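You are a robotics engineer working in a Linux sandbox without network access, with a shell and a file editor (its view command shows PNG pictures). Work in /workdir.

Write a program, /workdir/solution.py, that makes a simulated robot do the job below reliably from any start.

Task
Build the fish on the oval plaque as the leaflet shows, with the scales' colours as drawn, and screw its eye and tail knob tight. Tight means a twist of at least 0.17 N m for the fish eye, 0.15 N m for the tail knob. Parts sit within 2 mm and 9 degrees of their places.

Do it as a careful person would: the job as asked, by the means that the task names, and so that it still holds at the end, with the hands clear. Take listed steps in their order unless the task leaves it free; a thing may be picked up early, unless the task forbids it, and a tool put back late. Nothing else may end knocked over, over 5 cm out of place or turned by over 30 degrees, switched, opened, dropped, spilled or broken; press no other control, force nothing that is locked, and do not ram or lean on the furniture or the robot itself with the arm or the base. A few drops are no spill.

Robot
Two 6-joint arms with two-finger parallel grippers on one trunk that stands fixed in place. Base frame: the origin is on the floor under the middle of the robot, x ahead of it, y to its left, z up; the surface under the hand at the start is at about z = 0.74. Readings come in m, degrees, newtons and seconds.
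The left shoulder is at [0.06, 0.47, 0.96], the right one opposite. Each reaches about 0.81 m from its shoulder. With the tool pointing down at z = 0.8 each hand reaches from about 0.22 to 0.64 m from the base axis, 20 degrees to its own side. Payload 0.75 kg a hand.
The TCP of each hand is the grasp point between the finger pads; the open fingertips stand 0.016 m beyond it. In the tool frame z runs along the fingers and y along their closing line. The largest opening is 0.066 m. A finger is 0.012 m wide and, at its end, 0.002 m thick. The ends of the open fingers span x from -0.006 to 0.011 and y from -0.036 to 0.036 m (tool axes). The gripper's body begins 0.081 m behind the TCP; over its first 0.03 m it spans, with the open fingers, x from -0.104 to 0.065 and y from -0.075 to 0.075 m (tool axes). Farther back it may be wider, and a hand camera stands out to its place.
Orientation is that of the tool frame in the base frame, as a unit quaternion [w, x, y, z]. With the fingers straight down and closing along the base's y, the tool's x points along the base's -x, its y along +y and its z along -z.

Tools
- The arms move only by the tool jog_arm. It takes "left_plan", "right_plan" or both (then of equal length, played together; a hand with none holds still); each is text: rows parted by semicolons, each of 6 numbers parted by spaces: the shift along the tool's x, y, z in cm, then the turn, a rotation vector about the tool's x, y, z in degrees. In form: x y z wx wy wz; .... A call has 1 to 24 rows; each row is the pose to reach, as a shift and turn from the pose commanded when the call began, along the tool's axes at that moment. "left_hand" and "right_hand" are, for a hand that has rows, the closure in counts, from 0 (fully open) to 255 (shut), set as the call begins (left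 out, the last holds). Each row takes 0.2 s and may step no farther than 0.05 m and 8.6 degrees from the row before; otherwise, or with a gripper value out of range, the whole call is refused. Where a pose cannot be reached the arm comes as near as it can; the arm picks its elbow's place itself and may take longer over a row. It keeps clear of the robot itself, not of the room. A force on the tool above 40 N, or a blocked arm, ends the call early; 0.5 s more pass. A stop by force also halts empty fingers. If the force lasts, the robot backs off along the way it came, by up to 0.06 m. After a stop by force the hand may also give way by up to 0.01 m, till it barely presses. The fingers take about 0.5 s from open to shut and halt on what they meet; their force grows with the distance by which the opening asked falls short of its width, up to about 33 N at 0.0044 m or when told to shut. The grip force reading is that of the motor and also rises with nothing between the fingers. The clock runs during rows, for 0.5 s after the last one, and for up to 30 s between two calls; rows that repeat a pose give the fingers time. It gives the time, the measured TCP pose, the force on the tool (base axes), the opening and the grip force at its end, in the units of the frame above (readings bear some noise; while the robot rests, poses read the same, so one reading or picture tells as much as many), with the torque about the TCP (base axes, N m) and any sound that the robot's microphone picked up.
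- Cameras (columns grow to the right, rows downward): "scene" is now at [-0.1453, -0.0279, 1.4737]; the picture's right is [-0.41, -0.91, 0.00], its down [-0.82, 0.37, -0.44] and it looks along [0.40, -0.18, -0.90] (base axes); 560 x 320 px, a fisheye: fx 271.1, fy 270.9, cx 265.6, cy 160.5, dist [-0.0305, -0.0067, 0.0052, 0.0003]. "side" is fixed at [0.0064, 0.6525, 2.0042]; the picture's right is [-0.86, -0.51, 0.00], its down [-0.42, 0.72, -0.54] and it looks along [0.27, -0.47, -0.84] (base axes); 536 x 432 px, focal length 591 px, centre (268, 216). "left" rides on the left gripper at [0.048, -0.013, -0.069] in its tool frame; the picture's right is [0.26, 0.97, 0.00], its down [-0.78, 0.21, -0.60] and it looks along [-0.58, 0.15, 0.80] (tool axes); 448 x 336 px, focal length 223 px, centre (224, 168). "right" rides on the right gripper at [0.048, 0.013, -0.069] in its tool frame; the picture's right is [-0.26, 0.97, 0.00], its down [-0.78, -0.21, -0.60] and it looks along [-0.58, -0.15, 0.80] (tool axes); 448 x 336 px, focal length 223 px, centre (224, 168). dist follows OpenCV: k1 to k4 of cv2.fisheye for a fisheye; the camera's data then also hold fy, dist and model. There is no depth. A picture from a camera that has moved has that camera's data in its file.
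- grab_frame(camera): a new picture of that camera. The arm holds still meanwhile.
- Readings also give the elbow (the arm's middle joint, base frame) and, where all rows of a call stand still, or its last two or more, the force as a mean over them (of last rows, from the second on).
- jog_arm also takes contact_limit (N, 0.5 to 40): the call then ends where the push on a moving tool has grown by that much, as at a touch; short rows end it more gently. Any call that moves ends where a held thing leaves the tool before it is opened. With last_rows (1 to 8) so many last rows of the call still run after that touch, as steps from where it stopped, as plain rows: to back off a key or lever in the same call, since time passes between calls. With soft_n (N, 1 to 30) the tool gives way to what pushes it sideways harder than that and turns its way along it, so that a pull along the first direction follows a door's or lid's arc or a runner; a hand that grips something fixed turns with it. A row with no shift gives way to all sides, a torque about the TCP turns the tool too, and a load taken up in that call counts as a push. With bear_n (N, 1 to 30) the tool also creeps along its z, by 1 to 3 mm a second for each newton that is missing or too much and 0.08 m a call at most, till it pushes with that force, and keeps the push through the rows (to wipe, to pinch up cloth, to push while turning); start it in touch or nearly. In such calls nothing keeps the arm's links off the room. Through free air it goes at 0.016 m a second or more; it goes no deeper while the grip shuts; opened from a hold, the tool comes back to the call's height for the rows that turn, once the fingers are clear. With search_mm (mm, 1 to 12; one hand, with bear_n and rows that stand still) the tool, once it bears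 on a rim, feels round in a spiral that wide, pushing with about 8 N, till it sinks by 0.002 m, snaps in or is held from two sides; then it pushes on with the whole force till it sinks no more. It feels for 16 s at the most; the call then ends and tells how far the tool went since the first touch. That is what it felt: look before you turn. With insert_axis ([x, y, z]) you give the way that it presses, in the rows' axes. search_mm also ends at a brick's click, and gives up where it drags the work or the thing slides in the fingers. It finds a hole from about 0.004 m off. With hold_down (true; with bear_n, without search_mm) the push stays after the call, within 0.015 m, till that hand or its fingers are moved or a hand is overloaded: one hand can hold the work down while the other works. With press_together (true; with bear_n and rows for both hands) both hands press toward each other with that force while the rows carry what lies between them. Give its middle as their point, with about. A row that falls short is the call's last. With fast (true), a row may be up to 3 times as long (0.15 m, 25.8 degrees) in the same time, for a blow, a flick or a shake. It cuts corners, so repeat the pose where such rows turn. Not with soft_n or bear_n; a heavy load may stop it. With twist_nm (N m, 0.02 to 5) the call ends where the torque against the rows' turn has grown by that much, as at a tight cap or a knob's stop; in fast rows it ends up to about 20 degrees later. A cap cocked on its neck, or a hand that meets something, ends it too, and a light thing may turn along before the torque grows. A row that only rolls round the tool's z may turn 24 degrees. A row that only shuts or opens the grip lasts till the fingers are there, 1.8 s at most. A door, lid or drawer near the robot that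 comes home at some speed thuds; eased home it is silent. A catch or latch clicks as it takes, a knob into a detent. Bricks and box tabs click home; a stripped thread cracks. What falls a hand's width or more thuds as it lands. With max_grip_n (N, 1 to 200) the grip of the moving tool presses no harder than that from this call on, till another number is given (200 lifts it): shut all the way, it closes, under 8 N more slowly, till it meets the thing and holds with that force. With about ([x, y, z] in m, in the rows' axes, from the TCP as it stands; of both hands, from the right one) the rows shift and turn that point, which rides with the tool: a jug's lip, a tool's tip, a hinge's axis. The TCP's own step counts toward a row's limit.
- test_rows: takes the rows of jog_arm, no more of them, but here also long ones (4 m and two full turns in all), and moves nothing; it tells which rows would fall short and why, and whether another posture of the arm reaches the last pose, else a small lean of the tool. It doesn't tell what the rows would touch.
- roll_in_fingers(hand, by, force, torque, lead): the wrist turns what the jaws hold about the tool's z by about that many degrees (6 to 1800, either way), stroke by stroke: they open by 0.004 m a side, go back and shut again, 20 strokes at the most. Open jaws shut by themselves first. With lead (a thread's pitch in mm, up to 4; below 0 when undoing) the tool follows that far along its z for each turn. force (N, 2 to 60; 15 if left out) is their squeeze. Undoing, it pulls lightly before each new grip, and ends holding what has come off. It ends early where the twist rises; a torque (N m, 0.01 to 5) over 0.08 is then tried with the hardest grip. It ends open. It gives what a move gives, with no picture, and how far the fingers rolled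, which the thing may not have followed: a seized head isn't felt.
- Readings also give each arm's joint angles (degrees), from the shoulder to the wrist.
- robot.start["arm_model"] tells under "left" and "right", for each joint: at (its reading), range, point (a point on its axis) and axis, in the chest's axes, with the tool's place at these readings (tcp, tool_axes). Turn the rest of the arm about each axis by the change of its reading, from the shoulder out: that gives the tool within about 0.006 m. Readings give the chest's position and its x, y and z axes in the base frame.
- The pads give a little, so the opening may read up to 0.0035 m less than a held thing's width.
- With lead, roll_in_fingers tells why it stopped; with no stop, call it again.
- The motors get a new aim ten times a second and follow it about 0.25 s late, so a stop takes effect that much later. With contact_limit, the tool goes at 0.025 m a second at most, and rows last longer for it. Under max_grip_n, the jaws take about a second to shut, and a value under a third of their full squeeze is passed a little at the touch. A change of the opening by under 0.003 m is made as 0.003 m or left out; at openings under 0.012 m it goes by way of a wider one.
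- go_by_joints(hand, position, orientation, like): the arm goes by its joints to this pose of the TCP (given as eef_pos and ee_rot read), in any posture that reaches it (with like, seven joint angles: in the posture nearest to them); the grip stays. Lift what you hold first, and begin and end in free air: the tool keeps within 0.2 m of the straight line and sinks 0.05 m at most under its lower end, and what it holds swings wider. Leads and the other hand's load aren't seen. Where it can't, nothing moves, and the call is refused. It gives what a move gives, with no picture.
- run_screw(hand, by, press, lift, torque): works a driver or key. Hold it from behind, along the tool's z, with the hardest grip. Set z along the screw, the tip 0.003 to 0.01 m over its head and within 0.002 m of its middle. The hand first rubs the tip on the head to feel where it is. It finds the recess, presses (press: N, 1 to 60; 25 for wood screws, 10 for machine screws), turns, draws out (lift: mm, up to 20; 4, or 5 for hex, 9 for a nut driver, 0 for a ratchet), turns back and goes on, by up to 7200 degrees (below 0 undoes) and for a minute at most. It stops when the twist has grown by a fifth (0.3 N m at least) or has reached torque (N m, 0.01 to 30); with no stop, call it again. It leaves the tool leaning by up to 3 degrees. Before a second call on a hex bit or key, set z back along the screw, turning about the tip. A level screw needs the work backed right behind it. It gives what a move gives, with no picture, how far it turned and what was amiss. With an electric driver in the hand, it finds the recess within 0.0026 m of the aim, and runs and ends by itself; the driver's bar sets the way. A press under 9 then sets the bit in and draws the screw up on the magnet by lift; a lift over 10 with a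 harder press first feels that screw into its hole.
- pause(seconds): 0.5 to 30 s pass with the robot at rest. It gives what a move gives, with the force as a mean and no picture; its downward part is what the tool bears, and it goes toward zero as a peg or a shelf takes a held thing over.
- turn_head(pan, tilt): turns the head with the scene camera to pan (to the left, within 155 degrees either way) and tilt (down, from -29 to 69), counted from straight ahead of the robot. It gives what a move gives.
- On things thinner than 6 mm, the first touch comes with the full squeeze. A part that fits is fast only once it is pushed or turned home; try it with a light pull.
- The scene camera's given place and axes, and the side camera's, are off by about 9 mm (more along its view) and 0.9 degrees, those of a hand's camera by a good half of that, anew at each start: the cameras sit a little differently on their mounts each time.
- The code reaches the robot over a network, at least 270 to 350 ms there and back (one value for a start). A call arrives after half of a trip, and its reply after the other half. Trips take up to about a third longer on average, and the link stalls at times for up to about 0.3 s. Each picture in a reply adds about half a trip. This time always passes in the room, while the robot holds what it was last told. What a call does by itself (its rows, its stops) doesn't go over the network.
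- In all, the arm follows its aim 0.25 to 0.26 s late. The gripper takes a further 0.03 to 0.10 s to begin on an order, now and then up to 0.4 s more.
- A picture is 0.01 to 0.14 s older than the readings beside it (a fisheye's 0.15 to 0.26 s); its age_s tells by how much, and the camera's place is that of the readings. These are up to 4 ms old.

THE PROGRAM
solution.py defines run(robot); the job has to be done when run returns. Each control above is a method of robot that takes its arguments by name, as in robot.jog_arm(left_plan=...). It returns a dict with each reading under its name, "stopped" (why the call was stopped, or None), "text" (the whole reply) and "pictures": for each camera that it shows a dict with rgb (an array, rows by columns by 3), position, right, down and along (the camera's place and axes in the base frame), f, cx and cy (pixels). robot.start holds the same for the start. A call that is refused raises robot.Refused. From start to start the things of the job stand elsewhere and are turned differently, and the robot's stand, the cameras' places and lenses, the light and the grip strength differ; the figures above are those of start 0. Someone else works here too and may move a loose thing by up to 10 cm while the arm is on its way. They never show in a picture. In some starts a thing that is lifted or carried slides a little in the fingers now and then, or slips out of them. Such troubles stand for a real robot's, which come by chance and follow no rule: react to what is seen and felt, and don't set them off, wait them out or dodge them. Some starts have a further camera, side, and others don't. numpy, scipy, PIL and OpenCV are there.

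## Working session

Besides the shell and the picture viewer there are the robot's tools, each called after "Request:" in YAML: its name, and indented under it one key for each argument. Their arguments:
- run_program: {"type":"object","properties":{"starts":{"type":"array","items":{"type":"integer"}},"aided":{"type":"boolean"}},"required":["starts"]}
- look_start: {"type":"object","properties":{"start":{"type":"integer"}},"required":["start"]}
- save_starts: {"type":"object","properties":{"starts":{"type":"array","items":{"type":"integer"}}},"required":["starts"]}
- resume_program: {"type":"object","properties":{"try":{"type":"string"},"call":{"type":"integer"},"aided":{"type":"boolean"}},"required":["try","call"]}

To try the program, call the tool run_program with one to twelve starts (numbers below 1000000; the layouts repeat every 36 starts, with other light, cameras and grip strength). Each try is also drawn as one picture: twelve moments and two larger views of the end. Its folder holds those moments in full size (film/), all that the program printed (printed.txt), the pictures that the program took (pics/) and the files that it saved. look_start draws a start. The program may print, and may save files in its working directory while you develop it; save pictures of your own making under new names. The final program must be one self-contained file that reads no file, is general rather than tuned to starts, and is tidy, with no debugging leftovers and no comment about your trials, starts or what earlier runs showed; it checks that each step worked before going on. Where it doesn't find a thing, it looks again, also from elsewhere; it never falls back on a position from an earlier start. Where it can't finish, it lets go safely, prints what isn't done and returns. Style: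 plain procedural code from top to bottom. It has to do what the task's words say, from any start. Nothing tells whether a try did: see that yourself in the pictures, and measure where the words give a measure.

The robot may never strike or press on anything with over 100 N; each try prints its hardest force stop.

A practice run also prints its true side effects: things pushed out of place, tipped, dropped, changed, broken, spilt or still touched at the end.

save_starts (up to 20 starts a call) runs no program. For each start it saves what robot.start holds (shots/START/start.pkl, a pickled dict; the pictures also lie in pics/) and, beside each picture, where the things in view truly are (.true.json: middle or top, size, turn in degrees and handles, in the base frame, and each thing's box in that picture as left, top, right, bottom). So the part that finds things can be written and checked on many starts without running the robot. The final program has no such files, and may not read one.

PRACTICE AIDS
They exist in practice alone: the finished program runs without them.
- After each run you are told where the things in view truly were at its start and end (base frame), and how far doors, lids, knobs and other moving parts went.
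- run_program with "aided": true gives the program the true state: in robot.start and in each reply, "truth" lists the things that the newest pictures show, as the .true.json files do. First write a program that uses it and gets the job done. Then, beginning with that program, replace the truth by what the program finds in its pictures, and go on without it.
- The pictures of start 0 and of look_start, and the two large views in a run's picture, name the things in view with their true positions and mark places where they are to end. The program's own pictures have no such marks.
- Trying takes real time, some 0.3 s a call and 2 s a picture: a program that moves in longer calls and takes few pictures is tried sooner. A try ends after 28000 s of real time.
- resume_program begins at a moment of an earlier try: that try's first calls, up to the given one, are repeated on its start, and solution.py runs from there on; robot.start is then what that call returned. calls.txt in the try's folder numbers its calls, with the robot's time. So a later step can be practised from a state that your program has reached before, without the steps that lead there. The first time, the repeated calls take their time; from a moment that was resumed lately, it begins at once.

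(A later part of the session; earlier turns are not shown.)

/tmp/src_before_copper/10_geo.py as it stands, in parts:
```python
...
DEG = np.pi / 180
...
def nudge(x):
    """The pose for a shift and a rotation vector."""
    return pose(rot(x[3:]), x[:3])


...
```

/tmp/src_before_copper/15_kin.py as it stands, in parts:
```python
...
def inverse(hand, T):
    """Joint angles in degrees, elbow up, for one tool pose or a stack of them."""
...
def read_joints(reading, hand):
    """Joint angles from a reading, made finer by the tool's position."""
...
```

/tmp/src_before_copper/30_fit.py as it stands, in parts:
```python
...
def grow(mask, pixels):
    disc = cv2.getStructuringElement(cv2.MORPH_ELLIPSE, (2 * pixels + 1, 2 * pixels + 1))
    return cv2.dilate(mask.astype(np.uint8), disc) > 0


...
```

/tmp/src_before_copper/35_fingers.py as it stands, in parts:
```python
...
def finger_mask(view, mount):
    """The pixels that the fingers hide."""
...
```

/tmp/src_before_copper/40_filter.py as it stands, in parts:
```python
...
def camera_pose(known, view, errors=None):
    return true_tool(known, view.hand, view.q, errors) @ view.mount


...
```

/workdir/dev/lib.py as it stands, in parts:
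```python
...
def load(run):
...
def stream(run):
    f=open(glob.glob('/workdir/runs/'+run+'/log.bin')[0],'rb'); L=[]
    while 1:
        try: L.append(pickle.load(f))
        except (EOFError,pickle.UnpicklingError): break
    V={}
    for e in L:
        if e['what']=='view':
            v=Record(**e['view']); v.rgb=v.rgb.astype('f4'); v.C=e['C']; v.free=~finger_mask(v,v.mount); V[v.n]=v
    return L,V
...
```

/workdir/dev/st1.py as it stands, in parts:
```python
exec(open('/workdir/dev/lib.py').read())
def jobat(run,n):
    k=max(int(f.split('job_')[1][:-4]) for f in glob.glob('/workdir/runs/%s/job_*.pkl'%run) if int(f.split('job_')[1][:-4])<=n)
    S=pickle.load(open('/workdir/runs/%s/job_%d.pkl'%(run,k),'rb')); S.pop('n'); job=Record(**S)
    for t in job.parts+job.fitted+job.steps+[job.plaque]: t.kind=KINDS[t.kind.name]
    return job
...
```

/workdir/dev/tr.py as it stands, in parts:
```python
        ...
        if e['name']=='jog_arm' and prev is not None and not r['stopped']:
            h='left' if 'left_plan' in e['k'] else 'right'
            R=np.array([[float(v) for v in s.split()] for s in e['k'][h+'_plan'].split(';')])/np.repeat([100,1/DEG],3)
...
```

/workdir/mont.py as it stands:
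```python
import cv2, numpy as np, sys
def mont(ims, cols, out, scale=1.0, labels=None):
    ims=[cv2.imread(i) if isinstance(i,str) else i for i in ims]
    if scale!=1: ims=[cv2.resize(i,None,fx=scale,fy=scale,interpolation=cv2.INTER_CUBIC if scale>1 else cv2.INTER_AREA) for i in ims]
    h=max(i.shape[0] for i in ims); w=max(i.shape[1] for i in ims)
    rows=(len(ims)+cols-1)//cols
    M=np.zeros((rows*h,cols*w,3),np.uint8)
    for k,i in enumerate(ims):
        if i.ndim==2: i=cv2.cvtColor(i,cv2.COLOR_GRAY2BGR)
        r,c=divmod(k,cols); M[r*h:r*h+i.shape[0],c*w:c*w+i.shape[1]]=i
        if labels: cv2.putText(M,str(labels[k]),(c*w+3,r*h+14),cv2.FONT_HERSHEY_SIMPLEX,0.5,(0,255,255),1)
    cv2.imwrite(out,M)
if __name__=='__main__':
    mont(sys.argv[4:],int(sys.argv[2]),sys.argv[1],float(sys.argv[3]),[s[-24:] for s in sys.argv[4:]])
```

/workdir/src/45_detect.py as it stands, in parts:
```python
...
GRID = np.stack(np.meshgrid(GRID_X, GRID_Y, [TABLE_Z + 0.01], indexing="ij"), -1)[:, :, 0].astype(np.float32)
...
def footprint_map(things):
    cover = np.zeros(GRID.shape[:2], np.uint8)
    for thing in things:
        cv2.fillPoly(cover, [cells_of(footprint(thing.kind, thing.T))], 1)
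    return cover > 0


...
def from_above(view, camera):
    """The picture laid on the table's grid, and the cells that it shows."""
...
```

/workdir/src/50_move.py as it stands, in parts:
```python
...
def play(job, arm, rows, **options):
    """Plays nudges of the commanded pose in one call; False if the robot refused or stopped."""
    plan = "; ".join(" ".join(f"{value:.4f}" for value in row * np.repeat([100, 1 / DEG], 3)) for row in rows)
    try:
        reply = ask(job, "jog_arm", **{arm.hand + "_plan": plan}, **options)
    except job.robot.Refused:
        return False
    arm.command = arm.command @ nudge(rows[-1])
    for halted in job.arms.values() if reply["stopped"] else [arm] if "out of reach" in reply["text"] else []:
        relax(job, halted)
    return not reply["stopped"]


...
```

View /workdir/v/a.png

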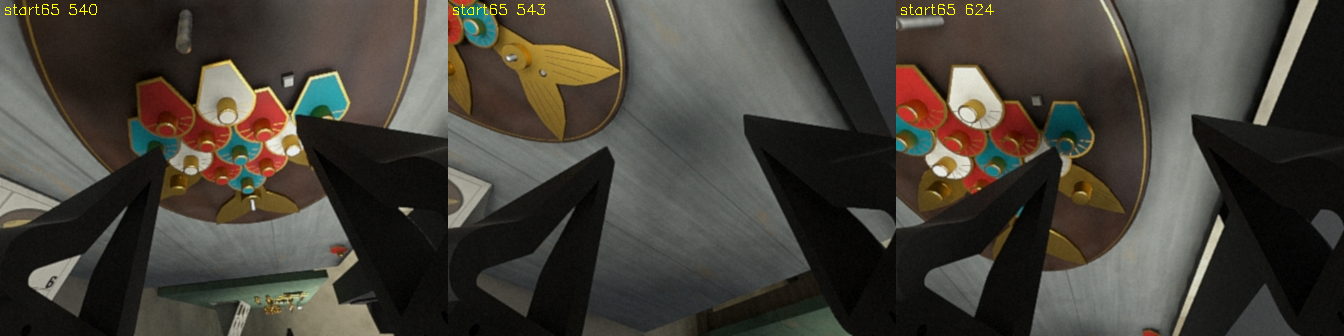

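```bash
cd /workdir && cat > dev/mp.py <<'E'
import sys; A=sys.argv[1:]; __name__='x'; exec(open('/workdir/dev/st1.py').read())
ims=[];lab=[]
for run in A:
    job=jobat(run,46); f=open('/workdir/runs/'+run+'/log.bin','rb'); acc=0; w=0
    while 1:
        e=pickle.load(f)
        if e['n']>34: break
        if e['what']=='view':
            v=Record(**e['view']); v.rgb=v.rgb.astype('f4'); v.mount=job.arms[v.hand].mount; v.free=~finger_mask(v,v.mount); rgb,s=from_above(v,camera_pose(job.known,v)); acc=acc+rgb*s[...,None]; w=w+s
    im=(acc/(w[...,None]+1e-6)).astype('u1')[...,::-1].copy(); t=job.table; im[grow(t,1)&~t]=(0,255,0); im[np.abs(GRID[...,0]-job.leaflet)<.002]=(0,0,255)
    m=footprint_map(job.parts); im[grow(m,1)&~m]=(255,0,255); ims.append(cv2.resize(im[::-1,::-1],None,fx=.8,fy=.8)); lab.append(run)
mont(ims,2,'/workdir/v/a.png',1,lab)
E
python3 dev/mp.py 028_start62 028_start65; python3 - <<'E'
exec(open('/workdir/dev/lib.py').read())
import re
for d in sorted(glob.glob('runs/02[48]_start*')):
    f=open(d+'/log.bin','rb'); k=0
    while 1:
        try: e=pickle.load(f)
        except EOFError: break
        if e['what']=='call' and 'out of reach' in e['r']['text']:
            h='left' if 'left_plan' in e['k'] else 'right'; k+=1
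            if k<=2:
                R=np.array([float(v) for v in e['k'][h+'_plan'].split(';')[-1].split()])/np.repeat([100,1/DEG],3)
                print(d[5:],e['n'],h,read_joints(e['r'],h).round(),inverse(h,e['before'][h]@nudge(R)).round(),re.search(r'.{0,40}out of reach.{0,90}',e['r']['text']).group(0) if k==1 else '')
E
```

```text
024_start40 618 right [  56.   19.  114.   30.   49. -100.] [  56.   21.  113.   31.   48. -102.] right hand out of reach, approached as far as the arm can: row 23 (row 23: the arm would meet the robot's body; s
024_start40 653 right [  42.   -2.  140.   19.   47. -106.] [  44.    2.  140.   22.   42. -109.] 
024_start41 325 left [-73.  30.  90.   4.  62. -58.] [-74.  32.  90.   4.  60. -59.] left hand out of reach, approached as far as the arm can: row 7 (row 7: the arm would meet the robot's body; sho
024_start41 329 left [-57.  27. 103. -36.  54.  98.] [-58.  28. 106. -41.  50. 108.] 
024_start54 348 left [-59.  23. 107. -30.  49. 101.] [-60.  26. 107. -32.  47. 103.] left hand out of reach, approached as far as the arm can: row 13 (row 13: the arm would meet the robot's body; s
024_start55 703 right [   8.   14.  128.   -3.   39. -118.] [   7.   13.  128.   -3.   39. -115.] right hand out of reach, approached as far as the arm can: row 1 (row 1: the arm can't take that pose from this p
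028_start56 221 left [-69.  21. 107.   1.  52.  67.] [-69.  22. 107.   1.  50.  67.] left hand out of reach, approached as far as the arm can: row 12 (row 12: the arm would meet the robot's body; s
028_start62 544 left [-47.  70.  38.  18.  24. -23.] [-47.  74.  29.  16.  28. -21.] left hand out of reach, approached as far as the arm can: row 3 (row 3: joint 2 at its end (1 is at the shoulder
028_start62 547 left [-47.  70.  37.  17.  25. -22.] [-47.  74.  30.  14.  27. -19.] 
028_start64 628 right [-28.  -7. 154.  -3.  31. 152.] [-28.  -3. 155.  -3.  27. 152.] right hand out of reach, approached as far as the arm can: row 17 (row 17: the arm would meet the robot's body; s
028_start64 631 right [-28.  -6. 154.  -3.  30. 152.] [-28.   4. 155.  -3.  20. 152.] 
```

View /workdir/v/a.png

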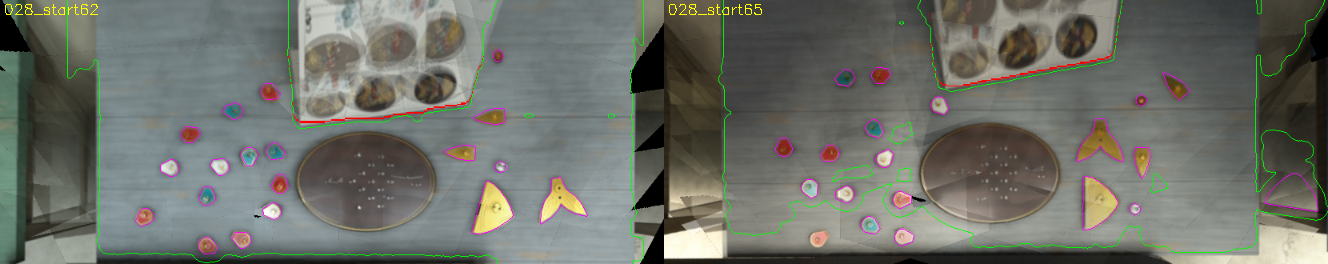

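```bash
cd /workdir && wc -l src/*.py && cat src/60_plan.py
```

```text
    95 src/10_geo.py
    56 src/15_kin.py
   180 src/20_shapes.py
   149 src/30_fit.py
    63 src/35_fingers.py
   102 src/40_filter.py
   288 src/45_detect.py
   198 src/50_move.py
   221 src/55_survey.py
   175 src/60_plan.py
   157 src/65_search.py
   313 src/70_handle.py
   102 src/80_task.py
  2099 total
# ---------------------------------------------------------------- choosing hand, grasp and relay spot

HEADINGS = np.arange(0, 360, 15)
PITCHES = np.array([-24, -12, 0, 8, 16, 24, 32, 40, 48])
GRASP_AXES = np.array([[tool_axes(heading, pitch) for pitch in PITCHES] for heading in HEADINGS])
PAD_X, TIP_Z = 3.4 * MM, 16.1 * MM
PAD = np.array([PAD_X, 0, TIP_Z - 4 * MM])
SPOTS = GRID[25:-60:10, 50:-50:10].reshape(-1, 3).astype(float) * [1, 1, 0] + [0, 0, TABLE_Z]
CAMERA_POINTS = np.array([[x, y, z] for x, z in ((75, -60), (65, -81)) for y in (-35, 0, 35)]) * MM
RELAY_COST = 4


def grasp_poses(kind):
    """The tool's pose in a part's frame for each heading and pitch."""
    pad = [0 if kind in NUTS else PAD_X, 0, TIP_Z]
    grasps = np.tile(np.eye(4), GRASP_AXES.shape[:2] + (1, 1))
    grasps[..., :3, :3] = GRASP_AXES
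    grasps[..., :3, 3] = -GRASP_AXES @ pad
    grasps[..., 2, 3] += kind.tip_height + 4 * MM * np.abs(np.sin(PITCHES * DEG))
    return grasps


def effort(job, hand, tools):
    """How awkward each tool pose is for an arm; infinite where it can't or mustn't go."""
    q = inverse(hand, tools)
    room = clearance(job, apply_each(tools, HAND_POINTS)).min(-1)
    margins = [(q[..., 2] - 33) / 25, (172 - q[..., 2]) / 8, (120 - np.abs(q[..., 3])) / 70, (q[..., 4] - 12) / 15,
               (118 - q[..., 4]) / 10, (163 - np.abs(q[..., 5])) / 20, (room - 0.006) / 0.025]
    cost = sum(np.where(m < 0, np.inf, 3 * np.clip(1 - m, 0, 1) ** 2) for m in margins)
    return cost + np.arccos(np.clip(-tools[..., 2, 2], -1, 1)) / (25 * DEG)


def spot_efforts(job):
    """For each hand, the effort of each grasp at each spot of the table."""
    tools = np.tile(grasp_poses(SCALE), (len(SPOTS), 1, 1, 1, 1))
    tools[..., :3, 3] += SPOTS[:, None, None]
    return {hand: np.array([effort(job, hand, part) for part in tools], np.float32) for hand in HANDS}


def room_at_spots(job, part):
    """How much bare table there would be round the part at each spot."""
    bare = job.table & ~footprint_map([job.plaque] + without(job.parts, part))
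    column, row = cells_of(SPOTS).T
    return cv2.distanceTransform(np.pad(bare, 1).astype(np.uint8), cv2.DIST_L2, 5)[row + 1, column + 1] * CELL \
        - max(part.kind.shape.radius, 0.025)


def fitting_efforts(job, part, seat):
    """The effort of setting the part on its seat with each grasp."""
    cost = effort(job, "right", job.plaque.T @ seat @ grasp_poses(part.kind))
    cost += np.where(PITCHES > 30, np.inf, np.abs(PITCHES) / 12)
    if part.kind in NUTS:
        return np.where(PITCHES == 0, cost.min(0, keepdims=True), np.inf) + 0 * HEADINGS[:, None]
    trailing = {"scale": 180, "fin": 0, "tail": 180, "head": 0}[part.kind.name]
    return cost + 1.5 * (1 - np.cos((HEADINGS - trailing) * DEG))[:, None]


def crowding(job, part, points):
    """Infinite for each set of the hand's points that would touch the plaque or another part."""
    heights = np.maximum(0.028 * grow(footprint_map(without(job.parts, part)), 10),
                         0.05 * grow(footprint_map([job.plaque]), 2))
    return np.where((points[..., 2] < TABLE_Z + under(heights, points)).any(-1), np.inf, 0)


def plan_move(job, part, seat, failures):
    """The next move of a part toward its seat: hand, grasp and, if it has to be set down on the way, where.

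    After each failure another side of the part is preferred.
    """
    grasps = grasp_poses(part.kind)
    body = apply_each(grasps, CAMERA_POINTS)
    room = room_at_spots(job, part)
    usable = np.flatnonzero(room > 0.008)
    goal = (job.plaque.T @ seat)[:3, 3]
    detour = norm(SPOTS[usable] - part.T[:3, 3]) + norm(SPOTS[usable] - goal)
    stop = RELAY_COST + 2 * detour + 2 * np.clip(1 - room[usable] / 0.03, 0, 1)
    onward = {"left": np.full(GRASP_AXES.shape[:2], np.inf), "right": fitting_efforts(job, part, seat)}
    relays = {hand: np.full(GRASP_AXES.shape[:2] + (2,), -1) for hand in HANDS}
    crowded = crowding(job, part, SPOTS[usable, None, None, None] + body)
    efforts = {hand: job.spot_efforts[hand][usable] + crowded for hand in HANDS}
    for _ in range(3 if len(usable) else 0):
        for turn in range(len(HEADINGS)):
            there = {hand: np.roll(efforts[hand], -turn, 1) for hand in HANDS}
            rest = stop + np.min([(there[hand] + onward[hand]).min((1, 2)) for hand in HANDS], 0)
            for hand in HANDS:
                total = there[hand] + rest[:, None, None]
                better = total.min(0) < onward[hand]
                onward[hand] = np.minimum(onward[hand], total.min(0))
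                relays[hand][better] = np.c_[usable[total.argmin(0)[better]], np.full(better.sum(), turn)]
    plans, dislike = [], min(failures, 3) * np.cos((HEADINGS[:, None] + 137 * failures) * DEG) * 0.7
    for hand in HANDS:
        total = effort(job, hand, part.T @ grasps) + crowding(job, part, apply(part.T, body)) + dislike + onward[hand]
        best = np.unravel_index(total.argmin(), total.shape)
        spot, turn = relays[hand][best]
        plans.append(Record(cost=total[best], part=part, arm=job.arms[hand], grasp=grasps[best], hold=grasps[best],
                            width=part.kind.grip_width,
                            relay=pose(rot_z(HEADINGS[turn]), SPOTS[spot]) if spot >= 0 else None))
    return min(plans, key=lambda plan: plan.cost)


def gape(width):
    """How far the fingers open to go round this width."""
    return width + (0.024 if width < 0.03 else 0.013)


def hand_outline(width):
    """The hand's points for fingers this far apart, and the room that each should have under it."""
    tips = np.array([[x, side * (width / 2 + 2 * MM), TIP_Z] for x in (-1.4 * MM, 8.3 * MM) for side in (1, -1)])
    body = HAND_POINTS[HAND_POINTS[:, 2] < 0]
    return np.r_[tips, body], np.r_[np.full(len(tips), 1.5 * MM), np.full(len(body), 8 * MM)]


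def fingers_clear(points, grasp, width):
    x, y, z = (apply(inv(grasp), points) - PAD).T
    return not ((np.abs(y) > width / 2) & (z < 5.5 * MM) & (np.abs(x) < 7.5 * MM - 0.3 * z)).any()


def all_grasps(kind):
    """Each way to grasp a kind: the tool's pose before the fingers shut and after, the width and a cost.

    A plate can be pinched askew, since it turns flat between the fingers.
    """
    for grasp in grasp_poses(kind).reshape(-1, 4, 4):
        yield grasp, grasp, kind.grip_width, 0
    points = np.concatenate([kind.shape.points * [share, share, 1] for share in (1, 0.8, 0.6)])
    for (middle, closing, width, cost), side in product(kind.grips, (1, -1)):
        axes = Rotation.align_vectors([closing], [[0, side, 0]])[0].as_matrix()
        for turn, depth, skew in product(range(0, 360, 8), (0, 2.5), range(-45, 46, 15) if width < 5 else [0]):
            pads = pose(axes @ rot([0, turn * DEG, 0]), np.array(middle) * MM)
            grasp, hold = (pads @ pose(rot([angle * DEG, 0, 0])) @ shift(*[0, 0, depth * MM] - PAD) for angle in (skew, 0))
            if fingers_clear(points, hold, (width + 6) * MM) and fingers_clear(points, grasp, (width + 18) * MM):
                yield grasp, hold, width * MM, cost + abs(skew) / 15 + (depth == 0) + 0.7 * (width > 41)


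def plan_righting(job, part, failures):
    """A grasp on a fallen part from which the hand can turn it as nearly upright as may be."""
    grasps, shut, widths, costs = zip(*all_grasps(part.kind))
    tools = part.T @ np.array(grasps)
    points, room = (np.array(values) for values in zip(*(hand_outline(gape(width)) for width in widths)))
    points = apply_each(tools, points)
    above = points[..., 2] - TABLE_Z - room
    things = without(job.parts, part) + seated(job)
    relief = np.max([PEG_TOP * MM * grow(footprint_map([job.plaque]), 1)] + [
        (apply(thing.T, thing.kind.shape.points)[:, 2].max() - TABLE_Z) * grow(footprint_map([thing]), 1)
        for thing in things], axis=0)
    cost = np.where(above.min(1) < 0, np.inf, np.clip((under(relief, points) - above).max(1) / (2 * MM), 0, 8))
    cost += np.add(costs, [max(140 - tilt_of(hold), 0) / 9 for hold in shut])
    cost += np.random.default_rng(failures).random(len(cost)) * min(failures, 4)
    totals = {hand: effort(job, hand, tools) + cost for hand in HANDS}
    hand = min(HANDS, key=lambda hand: totals[hand].min())
    best = totals[hand].argmin()
    return Record(cost=totals[hand][best], part=part, arm=job.arms[hand], grasp=grasps[best], hold=shut[best],
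                  width=widths[best], relay=None)


def resting_pose(job, arm):
    """Where on the table the held part is best let go, as nearly upright as the hand's way of holding it allows."""
    axis = np.cross(-arm.held[2, :3], [0, 0, 1])
    points, room = hand_outline(arm.width + 0.012)
    poses, costs = [], []
    for tilt in range(0, 101, 5):
        T = pose(rot(axis / (norm(axis) + 1e-9) * tilt * DEG))
        T = raised(T, -lowest(arm.load.kind, T))
        fall = max(0, (room - apply(T @ inv(arm.held), points)[:, 2]).max())
        if fall < 0.03 or not tilt:
            poses += [pose(rot_z(turn)) @ raised(T, fall) for turn in HEADINGS]
            costs += [tilt / 8 + fall / 0.004] * len(HEADINGS)
    room = room_at_spots(job, arm.load)
    detours = 5 * norm(SPOTS - tool_pose(job, arm)[:3, 3]) + 200 * np.maximum(0.025 - room, 0)
    spots = np.argsort(detours + np.minimum(job.spot_efforts[arm.hand].min((1, 2)), 100))[:80:2]
    poses = np.array([shift(*SPOTS[spot]) @ np.array(poses) for spot in spots])
    total = np.minimum(effort(job, arm.hand, poses @ inv(arm.held)), 100) + costs + detours[spots, None]
    return poses[np.unravel_index(total.argmin(), total.shape)]
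```

```bash
cd /workdir && cat src/65_search.py src/50_move.py
```

```text
# ---------------------------------------------------------------- looking for what is lost

SEARCH_PLACES = [np.array([x, y, TABLE_Z]) for x in (0.3, 0.55) for y in np.arange(-0.8, 0.41, 0.2)]


def viewpoint(job, arm, point, distance, turn):
    """An easy tool pose from which a point shows, about that far round from the shoulder's side, and its cost."""
    extras = np.array([0, 0.015, 0.03, 0.06])
    tools = np.array([[[aimed_at(arm, point, axes, distance + extra) for extra in extras] for axes in row] for row in GRASP_AXES])
    cost = effort(job, arm.hand, tools) + np.abs(wrap(HEADINGS - bearing(arm, point) - turn))[:, None, None] / 20 + 60 * extras
    cost += np.where(apply_each(tools, HAND_POINTS)[..., 2].min(-1) < TABLE_Z + 0.06, np.inf, 0)
    return tools[np.unravel_index(cost.argmin(), cost.shape)], cost.min()


def look_at(job, arm, point, distance, turn):
    """A picture of a point; None if the arm finds no place to take it from."""
    tool, cost = viewpoint(job, arm, point, distance, turn)
    if np.isinf(cost):
        return None
    make_room(job, arm, tool)
    travel(job, arm, tool, None if arm.load else OPEN)
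    return look(job, arm)


def handiest_arm(job, point):
    return min(job.arms.values(), key=lambda arm: norm(point - SHOULDER[arm.hand]) + 0.15 * norm(point - arm.command[:3, 3]))


def regain_plaque(job):
    """Looks at the plaque from above, and finds it anew if it has been moved; False if it doesn't show."""
    last = job.plaque.T
    for side in (0, 70, -70):
        view = look_at(job, job.arms["right"], last[:3, 3], 0.3, side)
        for T in plaque_guesses(view, camera_pose(job.known, view), last) if view else []:
            job.plaque.T = at_height(flat(T), last[2, 3])
            loosen(job.known, job.plaque, 0.005, 3, tilt=0.1)
            if track_work(job, view) and match(view, RIM, expect(job.known, view, job.plaque).T, view.free) > 0.12:
                return True
    job.plaque.T = last
    return False


def missing_kinds(job):
    """The kinds of which the steps that are left need more than are known."""
    return [kind for kind in LOOSE_KINDS if sum(p.kind is kind for p in job.parts) < sum(s.kind is kind for s in job.steps)]


def intact(job, view):
    """The pixels of the fitted parts, except round patches whose detail isn't theirs, as where a part has fallen."""
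    plaque, seen = inv(camera_pose(job.known, view)) @ job.plaque.T, unshaded(view).rgb
    labels, model, usable = np.zeros(view.free.shape, int), seen.copy(), view.free & (view.rgb.min(2) < 245)
    for i, part in enumerate(job.fitted):
        faces = paint(view, part.kind.shape, plaque @ part.seat).astype(int)
        labels = np.maximum(labels, (faces > 0) * (faces + 10 * i + 200 * (faces > 4)))
    for label in np.unique(labels * usable)[1:]:
        model[(labels == label) & usable] = np.median(seen[(labels == label) & usable], axis=0)
    mm = view.f * MM / norm(plaque[:3, 3])
    seen, model = (blur(image, 1.5 * mm) - blur(image, 4.5 * mm) for image in (seen, blur(model, 0.7)))
    shared, due, shown = (blur((a * b).sum(2) * usable, 5 * mm) + 4 for a, b in ((seen, model), (model, model), (seen, seen)))
    return (labels > 0) & ~grow(opened(shared < 0.6 * np.sqrt(due * shown), round(6 * mm)), round(14 * mm))


def unexplained(job, view):
    """The view without the pixels that known parts take up."""
    camera = inv(camera_pose(job.known, view))
    masks = [intact(job, view)] + [paint(view, part.kind.shape, camera @ part.T) > 0 for part in job.parts]
    return altered(view, free=view.free & ~grow(union(masks, view.free), 2))


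def check_parts(job, view):
    """Measures the plaque and the loose parts that a view shows well, and forgets those that are gone."""
    camera = inv(camera_pose(job.known, view))
    if share_shown(view, PLAQUE, camera @ job.plaque.T) > 0.3:
        jostle(job.known, job.plaque, 1 * MM, 0.4)
        track_work(job, view)
    for part in sorted(job.parts, key=lambda part: norm((camera @ part.T)[:3, 3])):
        if norm((camera @ part.T)[:3, 3]) < 0.32 and share_shown(view, part.kind, camera @ part.T) == 1:
            jostle(job.known, part, 2 * MM, 4)
            if not track_part(job, view, part, least=0.35):
                dbg('GONE!', name_of(part), part.T[:2, 3])
                job.parts = without(job.parts, part)


def seated(job):
    return [altered(step, T=job.plaque.T @ step.seat) for step in job.fitted]


def odd_spots(job, view):
    """The places on the table, the plaque or the fish where a view shows something that isn't accounted for."""
    camera = camera_pose(job.known, view)
    cells = sort_cells(unexplained(job, view), camera, job.arms[view.hand].wood)
    odd = opened(closed(cells.part, 1) & cells.shown, 2)
    odd |= cells.outlined & ~grow(odd | footprint_map([job.plaque]), 8)
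    odd &= closed(job.table, 40) & (clearance(job, GRID) > 0.015)
    spots = [GRID[tuple(blob.T)].mean(0, float) for blob in blobs(odd, 170e-6, 0.015) if cells.busy[tuple(blob.T)].sum() > 25]
    lifts = 0.02 * footprint_map([job.plaque]) + 0.008 * footprint_map(seated(job))
    return [spot + (camera[:3, 3] - spot) * under(lifts, spot) / (camera[2, 3] - spot[2]) - [0, 0, 0.01]
            for spot in spots if clearance(job, spot) > 0.022]


def identify(pictures, cameras, spot, kinds, wood):
    """The part of one of these kinds that explains best what all the views show at a spot, and its score."""
    best = Record(merit=0, score=0)
    for kind, first in product(kinds, range(len(cameras))):
        views = [singled_out(picture, kind, spot[2]) for picture in pictures]
        for T in ways_to_lie(views[first], cameras[first], kind, spot):
            spread = variances(0.003, 3, 0.003, 3) + along_ray(T, cameras[first], 0.02 + 1.5 * (spot[2] - TABLE_Z))
            fits = [fit_loose(view, kind, inv(camera) @ T, spread) for view, camera in zip(views, cameras)]
            colours = [fit and colour_of(view, kind, fit.T, wood) for view, fit in zip(views, fits)]
            if all(colours) and (kind is SCALE or set(colours) & set(LEAST_SCORES[kind.name])):
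                score = np.mean([fit.score * trust(view, kind, fit.T) for view, fit in zip(views, fits)])
                score -= 0.2 if set(colours) == {"white"} and kind is not EYE else 0
                merit = (score - 0.002 * sum(fit.strain for fit in fits)) * kind.area ** 0.08
                if merit > best.merit:
                    best = Record(merit=merit, score=score, kind=kind, T=cameras[first - 1] @ fits[first - 1].T)
    return best


def inspect(job, spot, kinds):
    """Looks at a spot from two sides, and enters the part that lies there in whatever way."""
    arm, views = handiest_arm(job, spot), []
    for side in (60, -60):
        view = look_at(job, arm, spot, 0.16, side)
        if view:
            check_parts(job, view)
            views.append(unexplained(job, view))
    best = identify(views, [camera_pose(job.known, view) for view in views], spot, kinds, arm.wood)
    dbg('INSPECT!', spot[:2], '%.2f' % best.score, best.score and (best.kind.name, int(tilt_of(best.T)), best.T[:3, 3]))
    if best.score > 0.45:
        fallen = tilt_of(best.T) > (25 if best.kind in NUTS else 12) or under(footprint_map([job.plaque]), best.T[:3, 3])
        part = new_thing(job, best.kind, "white", best.T, fallen)
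        note_colour(job, views[-1], part, inv(camera_pose(job.known, views[-1])) @ best.T)
        loosen(job.known, part, 0.005, 5, *((0.004, 5) if fallen else ()))
        job.parts.append(part)
        track_part(job, views[-1], part)


def look_over(job, place, side, kind):
    """Looks for a part of this kind round a place, and brings what is known there up to date; True if it finds one."""
    count = sum(part.kind is kind for part in job.parts)
    view = look_at(job, handiest_arm(job, place), place, 0.27, side)
    if view:
        check_parts(job, view)
        for spot in sorted(odd_spots(job, view), key=lambda spot: norm(spot - place) + 5 * spot[2])[:4]:
            kinds = [k for k in LOOSE_KINDS if k in missing_kinds(job) or k is kind and sum(p.kind is k for p in job.parts) <= count]
            if kinds and norm(spot - place) < 0.22 and not under(footprint_map(job.parts), spot):
                inspect(job, spot, kinds)
    return sum(part.kind is kind for part in job.parts) > count


def search_table(job, kind, failures):
    """Looks for a part of this kind all over the table, from another side after each failure."""
    likeliest = job.lost.get(kind.name, job.plaque.T[:3, 3] + [0, 0.4 if kind is SCALE else -0.4, 0])
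    places = sorted(SEARCH_PLACES, key=lambda place: norm(place - likeliest))
    return any(look_over(job, place, (0, 90, -90)[failures % 3], kind) for place in places)


# ---------------------------------------------------------------- moving and looking

OPEN = 0.066
TRAVEL_Z = TABLE_Z + 0.097
ROOMY_X = 0.39
PARKS = {"left": pose(tool_axes(0), [0.36, 0.47, 0.9]), "right": pose(tool_axes(0), [0.36, -0.47, 0.9])}
HAND_POINTS = np.array([[x, y * side, z] for side in (1, -1) for x, y, z in (
    (4, 20, 16), (20, 60, -25), (-25, 60, -25), (25, 75, -50), (-30, 75, -50), (75, 35, -60), (65, 75, -81),
    (-40, 75, -81), (-104, 40, -81), (-104, 40, -115), (80, 75, -130), (-60, 75, -180))]) * MM


def ask(job, control, **arguments):
    reply = getattr(job.robot, control)(**arguments)
    if "time" in reply:
        job.reading = reply
        for arm in job.arms.values():
            arm.q = read_joints(reply, arm.hand)
    return reply


def tool_pose(job, arm):
    return true_tool(job.known, arm.hand, arm.q)


def opening(job, arm):
    return job.reading[arm.hand + "_width"]


def raised(T, height):
    return shift(0, 0, height) @ T


def backed(tool, distance):
    return tool @ shift(0, 0, -distance)


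def at_height(T, z):
    return raised(T, z - T[2, 3])


def in_reach(job, arm, T):
    return inverse(arm.hand, reading_for(job.known, arm.hand, T))[2] > 26


def swing(job, arm, command):
    """Goes by the joints to a commanded pose; False if the robot finds no way."""
    x, y, z, w = Rotation.from_matrix(command[:3, :3]).as_quat()
    like = np.insert(inverse(arm.hand, command) * JOINT_SIGNS[arm.hand], 2, 0)
    try:
        reply = ask(job, "go_by_joints", hand=arm.hand, position=command[:3, 3].tolist(),
                    orientation=[float(v) for v in (w, x, y, z)], like=like.tolist())
    except job.robot.Refused:
        return False
    arm.command = forward(arm.hand, arm.q) if reply["stopped"] else command
    return True


def relax(job, arm):
    """Commands the arm to rest where it is, after the robot has changed the commanded pose."""
    arm.command = forward(arm.hand, arm.q)
    swing(job, arm, forward(arm.hand, arm.q + trails(arm.hand, arm.q).mean(0)))


def play(job, arm, rows, **options):
    """Plays nudges of the commanded pose in one call; False if the robot refused or stopped."""
    plan = "; ".join(" ".join(f"{value:.4f}" for value in row * np.repeat([100, 1 / DEG], 3)) for row in rows)
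    try:
        reply = ask(job, "jog_arm", **{arm.hand + "_plan": plan}, **options)
    except job.robot.Refused:
        return False
    arm.command = arm.command @ nudge(rows[-1])
    for halted in job.arms.values() if reply["stopped"] else [arm] if "out of reach" in reply["text"] else []:
        relax(job, halted)
    return not reply["stopped"]


def jog(job, arm, commands, width=None):
    """Plays commanded poses, with rows put in where a step is long; False if the robot stopped."""
    options = {} if width is None else {arm.hand + "_hand": int(np.clip(round(255 * (1 - width / OPEN)), 0, 255))}
    poses = []
    for A, B in zip([arm.command] + commands, commands):
        step = gap(A, B)
        count = int(max(norm(step[:3]) / 0.047, norm(step[3:]) / (8.3 * DEG))) + 1
        poses += [A @ nudge(step * (i + 1) / count) for i in range(count)]
    return all(play(job, arm, [gap(arm.command, T) for T in batch], **options)
               for batch in np.array_split(poses, (len(poses) + 23) // 24))


def set_fingers(job, arm, width):
    jog(job, arm, [arm.command] * 3, width)


def line(hand, start, end, stride):
    """Poses along a straight line; the tool turns as it would if each joint went straight."""
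    a, b = inverse(hand, start), inverse(hand, end)
    marks = [forward(hand, a + (b - a) * i / 8) for i in range(9)]
    turn = sum(norm(gap(A, B)[3:]) for A, B in zip(marks, marks[1:]))
    count = int(max(norm(end[:3, 3] - start[:3, 3]) / stride, turn / (7.5 * DEG))) + 1
    return [pose(forward(hand, a + (b - a) * share)[:3, :3], start[:3, 3] + (end[:3, 3] - start[:3, 3]) * share)
            for share in np.arange(1, count + 1) / count]


def follow(job, arm, path, width=None):
    """Takes the tool through true poses; each joint is led by as much as its friction makes it trail."""
    q = arm.q
    trail = np.clip(inverse(arm.hand, arm.command) - q, *trails(arm.hand, q))
    commands = []
    for T in path:
        move = inverse(arm.hand, reading_for(job.known, arm.hand, T)) - q
        taut = np.where(move < 0, *trails(arm.hand, q + move))
        trail += (taut - trail) * np.clip(np.abs(move) / 0.15, 0, 1)
        q = q + move
        commands.append(forward(arm.hand, q + trail))
    return jog(job, arm, commands, width)


def steer(job, arm, T, width=None, stride=0.006):
    """A short straight move till the tool truly is at T."""
    return follow(job, arm, line(arm.hand, tool_pose(job, arm), T, stride), width)


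def rise(job, arm, z=TRAVEL_Z):
    """Straight up, gently at first."""
    T = tool_pose(job, arm)
    heights = [h for h in (0.003, 0.007, 0.013, 0.022, 0.035, 0.055, 0.08) if T[2, 3] + h < z]
    return not heights or follow(job, arm, [raised(T, h) for h in heights] + [at_height(T, z)])


def clearance(job, points):
    """How far each point keeps from the leaflet and from the robot's stand."""
    x, y, z = np.moveaxis(points, -1, 0)
    columns = np.clip((y - GRID_Y[0]) / CELL, 0, len(GRID_Y) - 1).astype(int)
    return np.minimum(job.leaflet[columns] + 0.24 * (z - TABLE_Z) - x, np.maximum(x - 0.174, z - 0.829))


def way_across(job, arm, start, end):
    """A path between two raised poses on which hand and load keep off the table, leaflet and stand."""
    body = HAND_POINTS if arm.load is None else np.r_[HAND_POINTS, apply(arm.held, level(arm.load.kind.outline, 0))]
    wanted = min([0.03] + [clearance(job, apply(T, body)).min() - 0.003 for T in (start, end)])
    near_start, near_end = (shift(ROOMY_X - T[0, 3], 0, 0) @ T for T in (start, end))
    paths = []
    for stops in ([], [near_start], [near_end], [near_start, near_end]):
        path = sum((line(arm.hand, A, B, 0.035) for A, B in zip([start] + stops, stops + [end])), [])
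        path = [raised(T, max(0, TABLE_Z + 0.06 - apply(T, body)[:, 2].min())) for T in path]
        room = min(clearance(job, apply(T, body)).min() for T in path)
        reach = inverse(arm.hand, np.array(path))[:, 2].min() > 25
        paths.append((reach, min(room, wanted), -len(path), path))
        if reach and room >= wanted:
            break
    return max(paths, key=lambda entry: entry[:3])[3]


def travel(job, arm, T, width=None):
    """Up, across and down till the tool truly is at T. The joints rest best after a way down."""
    if not rise(job, arm):
        return False
    over = at_height(T, max(TRAVEL_Z, T[2, 3] + 0.012))
    return follow(job, arm, way_across(job, arm, tool_pose(job, arm), over) + [over] + line(arm.hand, over, T, 0.012), width)


def park(job, arm):
    rise(job, arm)
    if norm(arm.command[:3, 3] - PARKS[arm.hand][:3, 3]) > 0.04:
        follow(job, arm, way_across(job, arm, tool_pose(job, arm), PARKS[arm.hand]))


def make_room(job, arm, *poses):
    """Parks the other arm if it is near these poses."""
    other, side = (job.arms["left"], 1) if arm.hand == "right" else (job.arms["right"], -1)
    if min(side * (other.command[1, 3] - T[1, 3]) for T in poses) < 0.3:
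        park(job, other)


def look(job, arm):
    """A new picture of a hand's camera; the camera's stated place also tells where the joints have crept to."""
    picture = ask(job, "grab_frame", camera=arm.hand)["pictures"][arm.hand]
    arm.q = inverse(arm.hand, inv(arm.stated_bias) @ stated_camera(picture) @ inv(arm.stated_mount))
    view = Record(rgb=picture["rgb"].astype(np.float32), f=picture["f"], softness=0.6, hand=arm.hand, q=arm.q,
                  centre=np.array([picture["cx"], picture["cy"]]) - 0.5, width=opening(job, arm), mount=arm.mount)
    view.free = ~finger_mask(view, arm.mount)
    enter_view(job.known, view)
    return view


def stated_camera(picture):
    return from_axes([picture["right"], picture["down"], picture["along"]], picture["position"])


def bearing(arm, point):
    """The heading from the arm's shoulder to a point."""
    return np.arctan2(*(point - SHOULDER[arm.hand])[1::-1]) / DEG


def aimed_at(arm, point, axes, distance):
    """The tool pose with these axes from which a point shows above the fingers."""
    return pose(axes, point - axes @ apply(arm.mount, np.array([0, -0.36, 0.93]) * distance))
```

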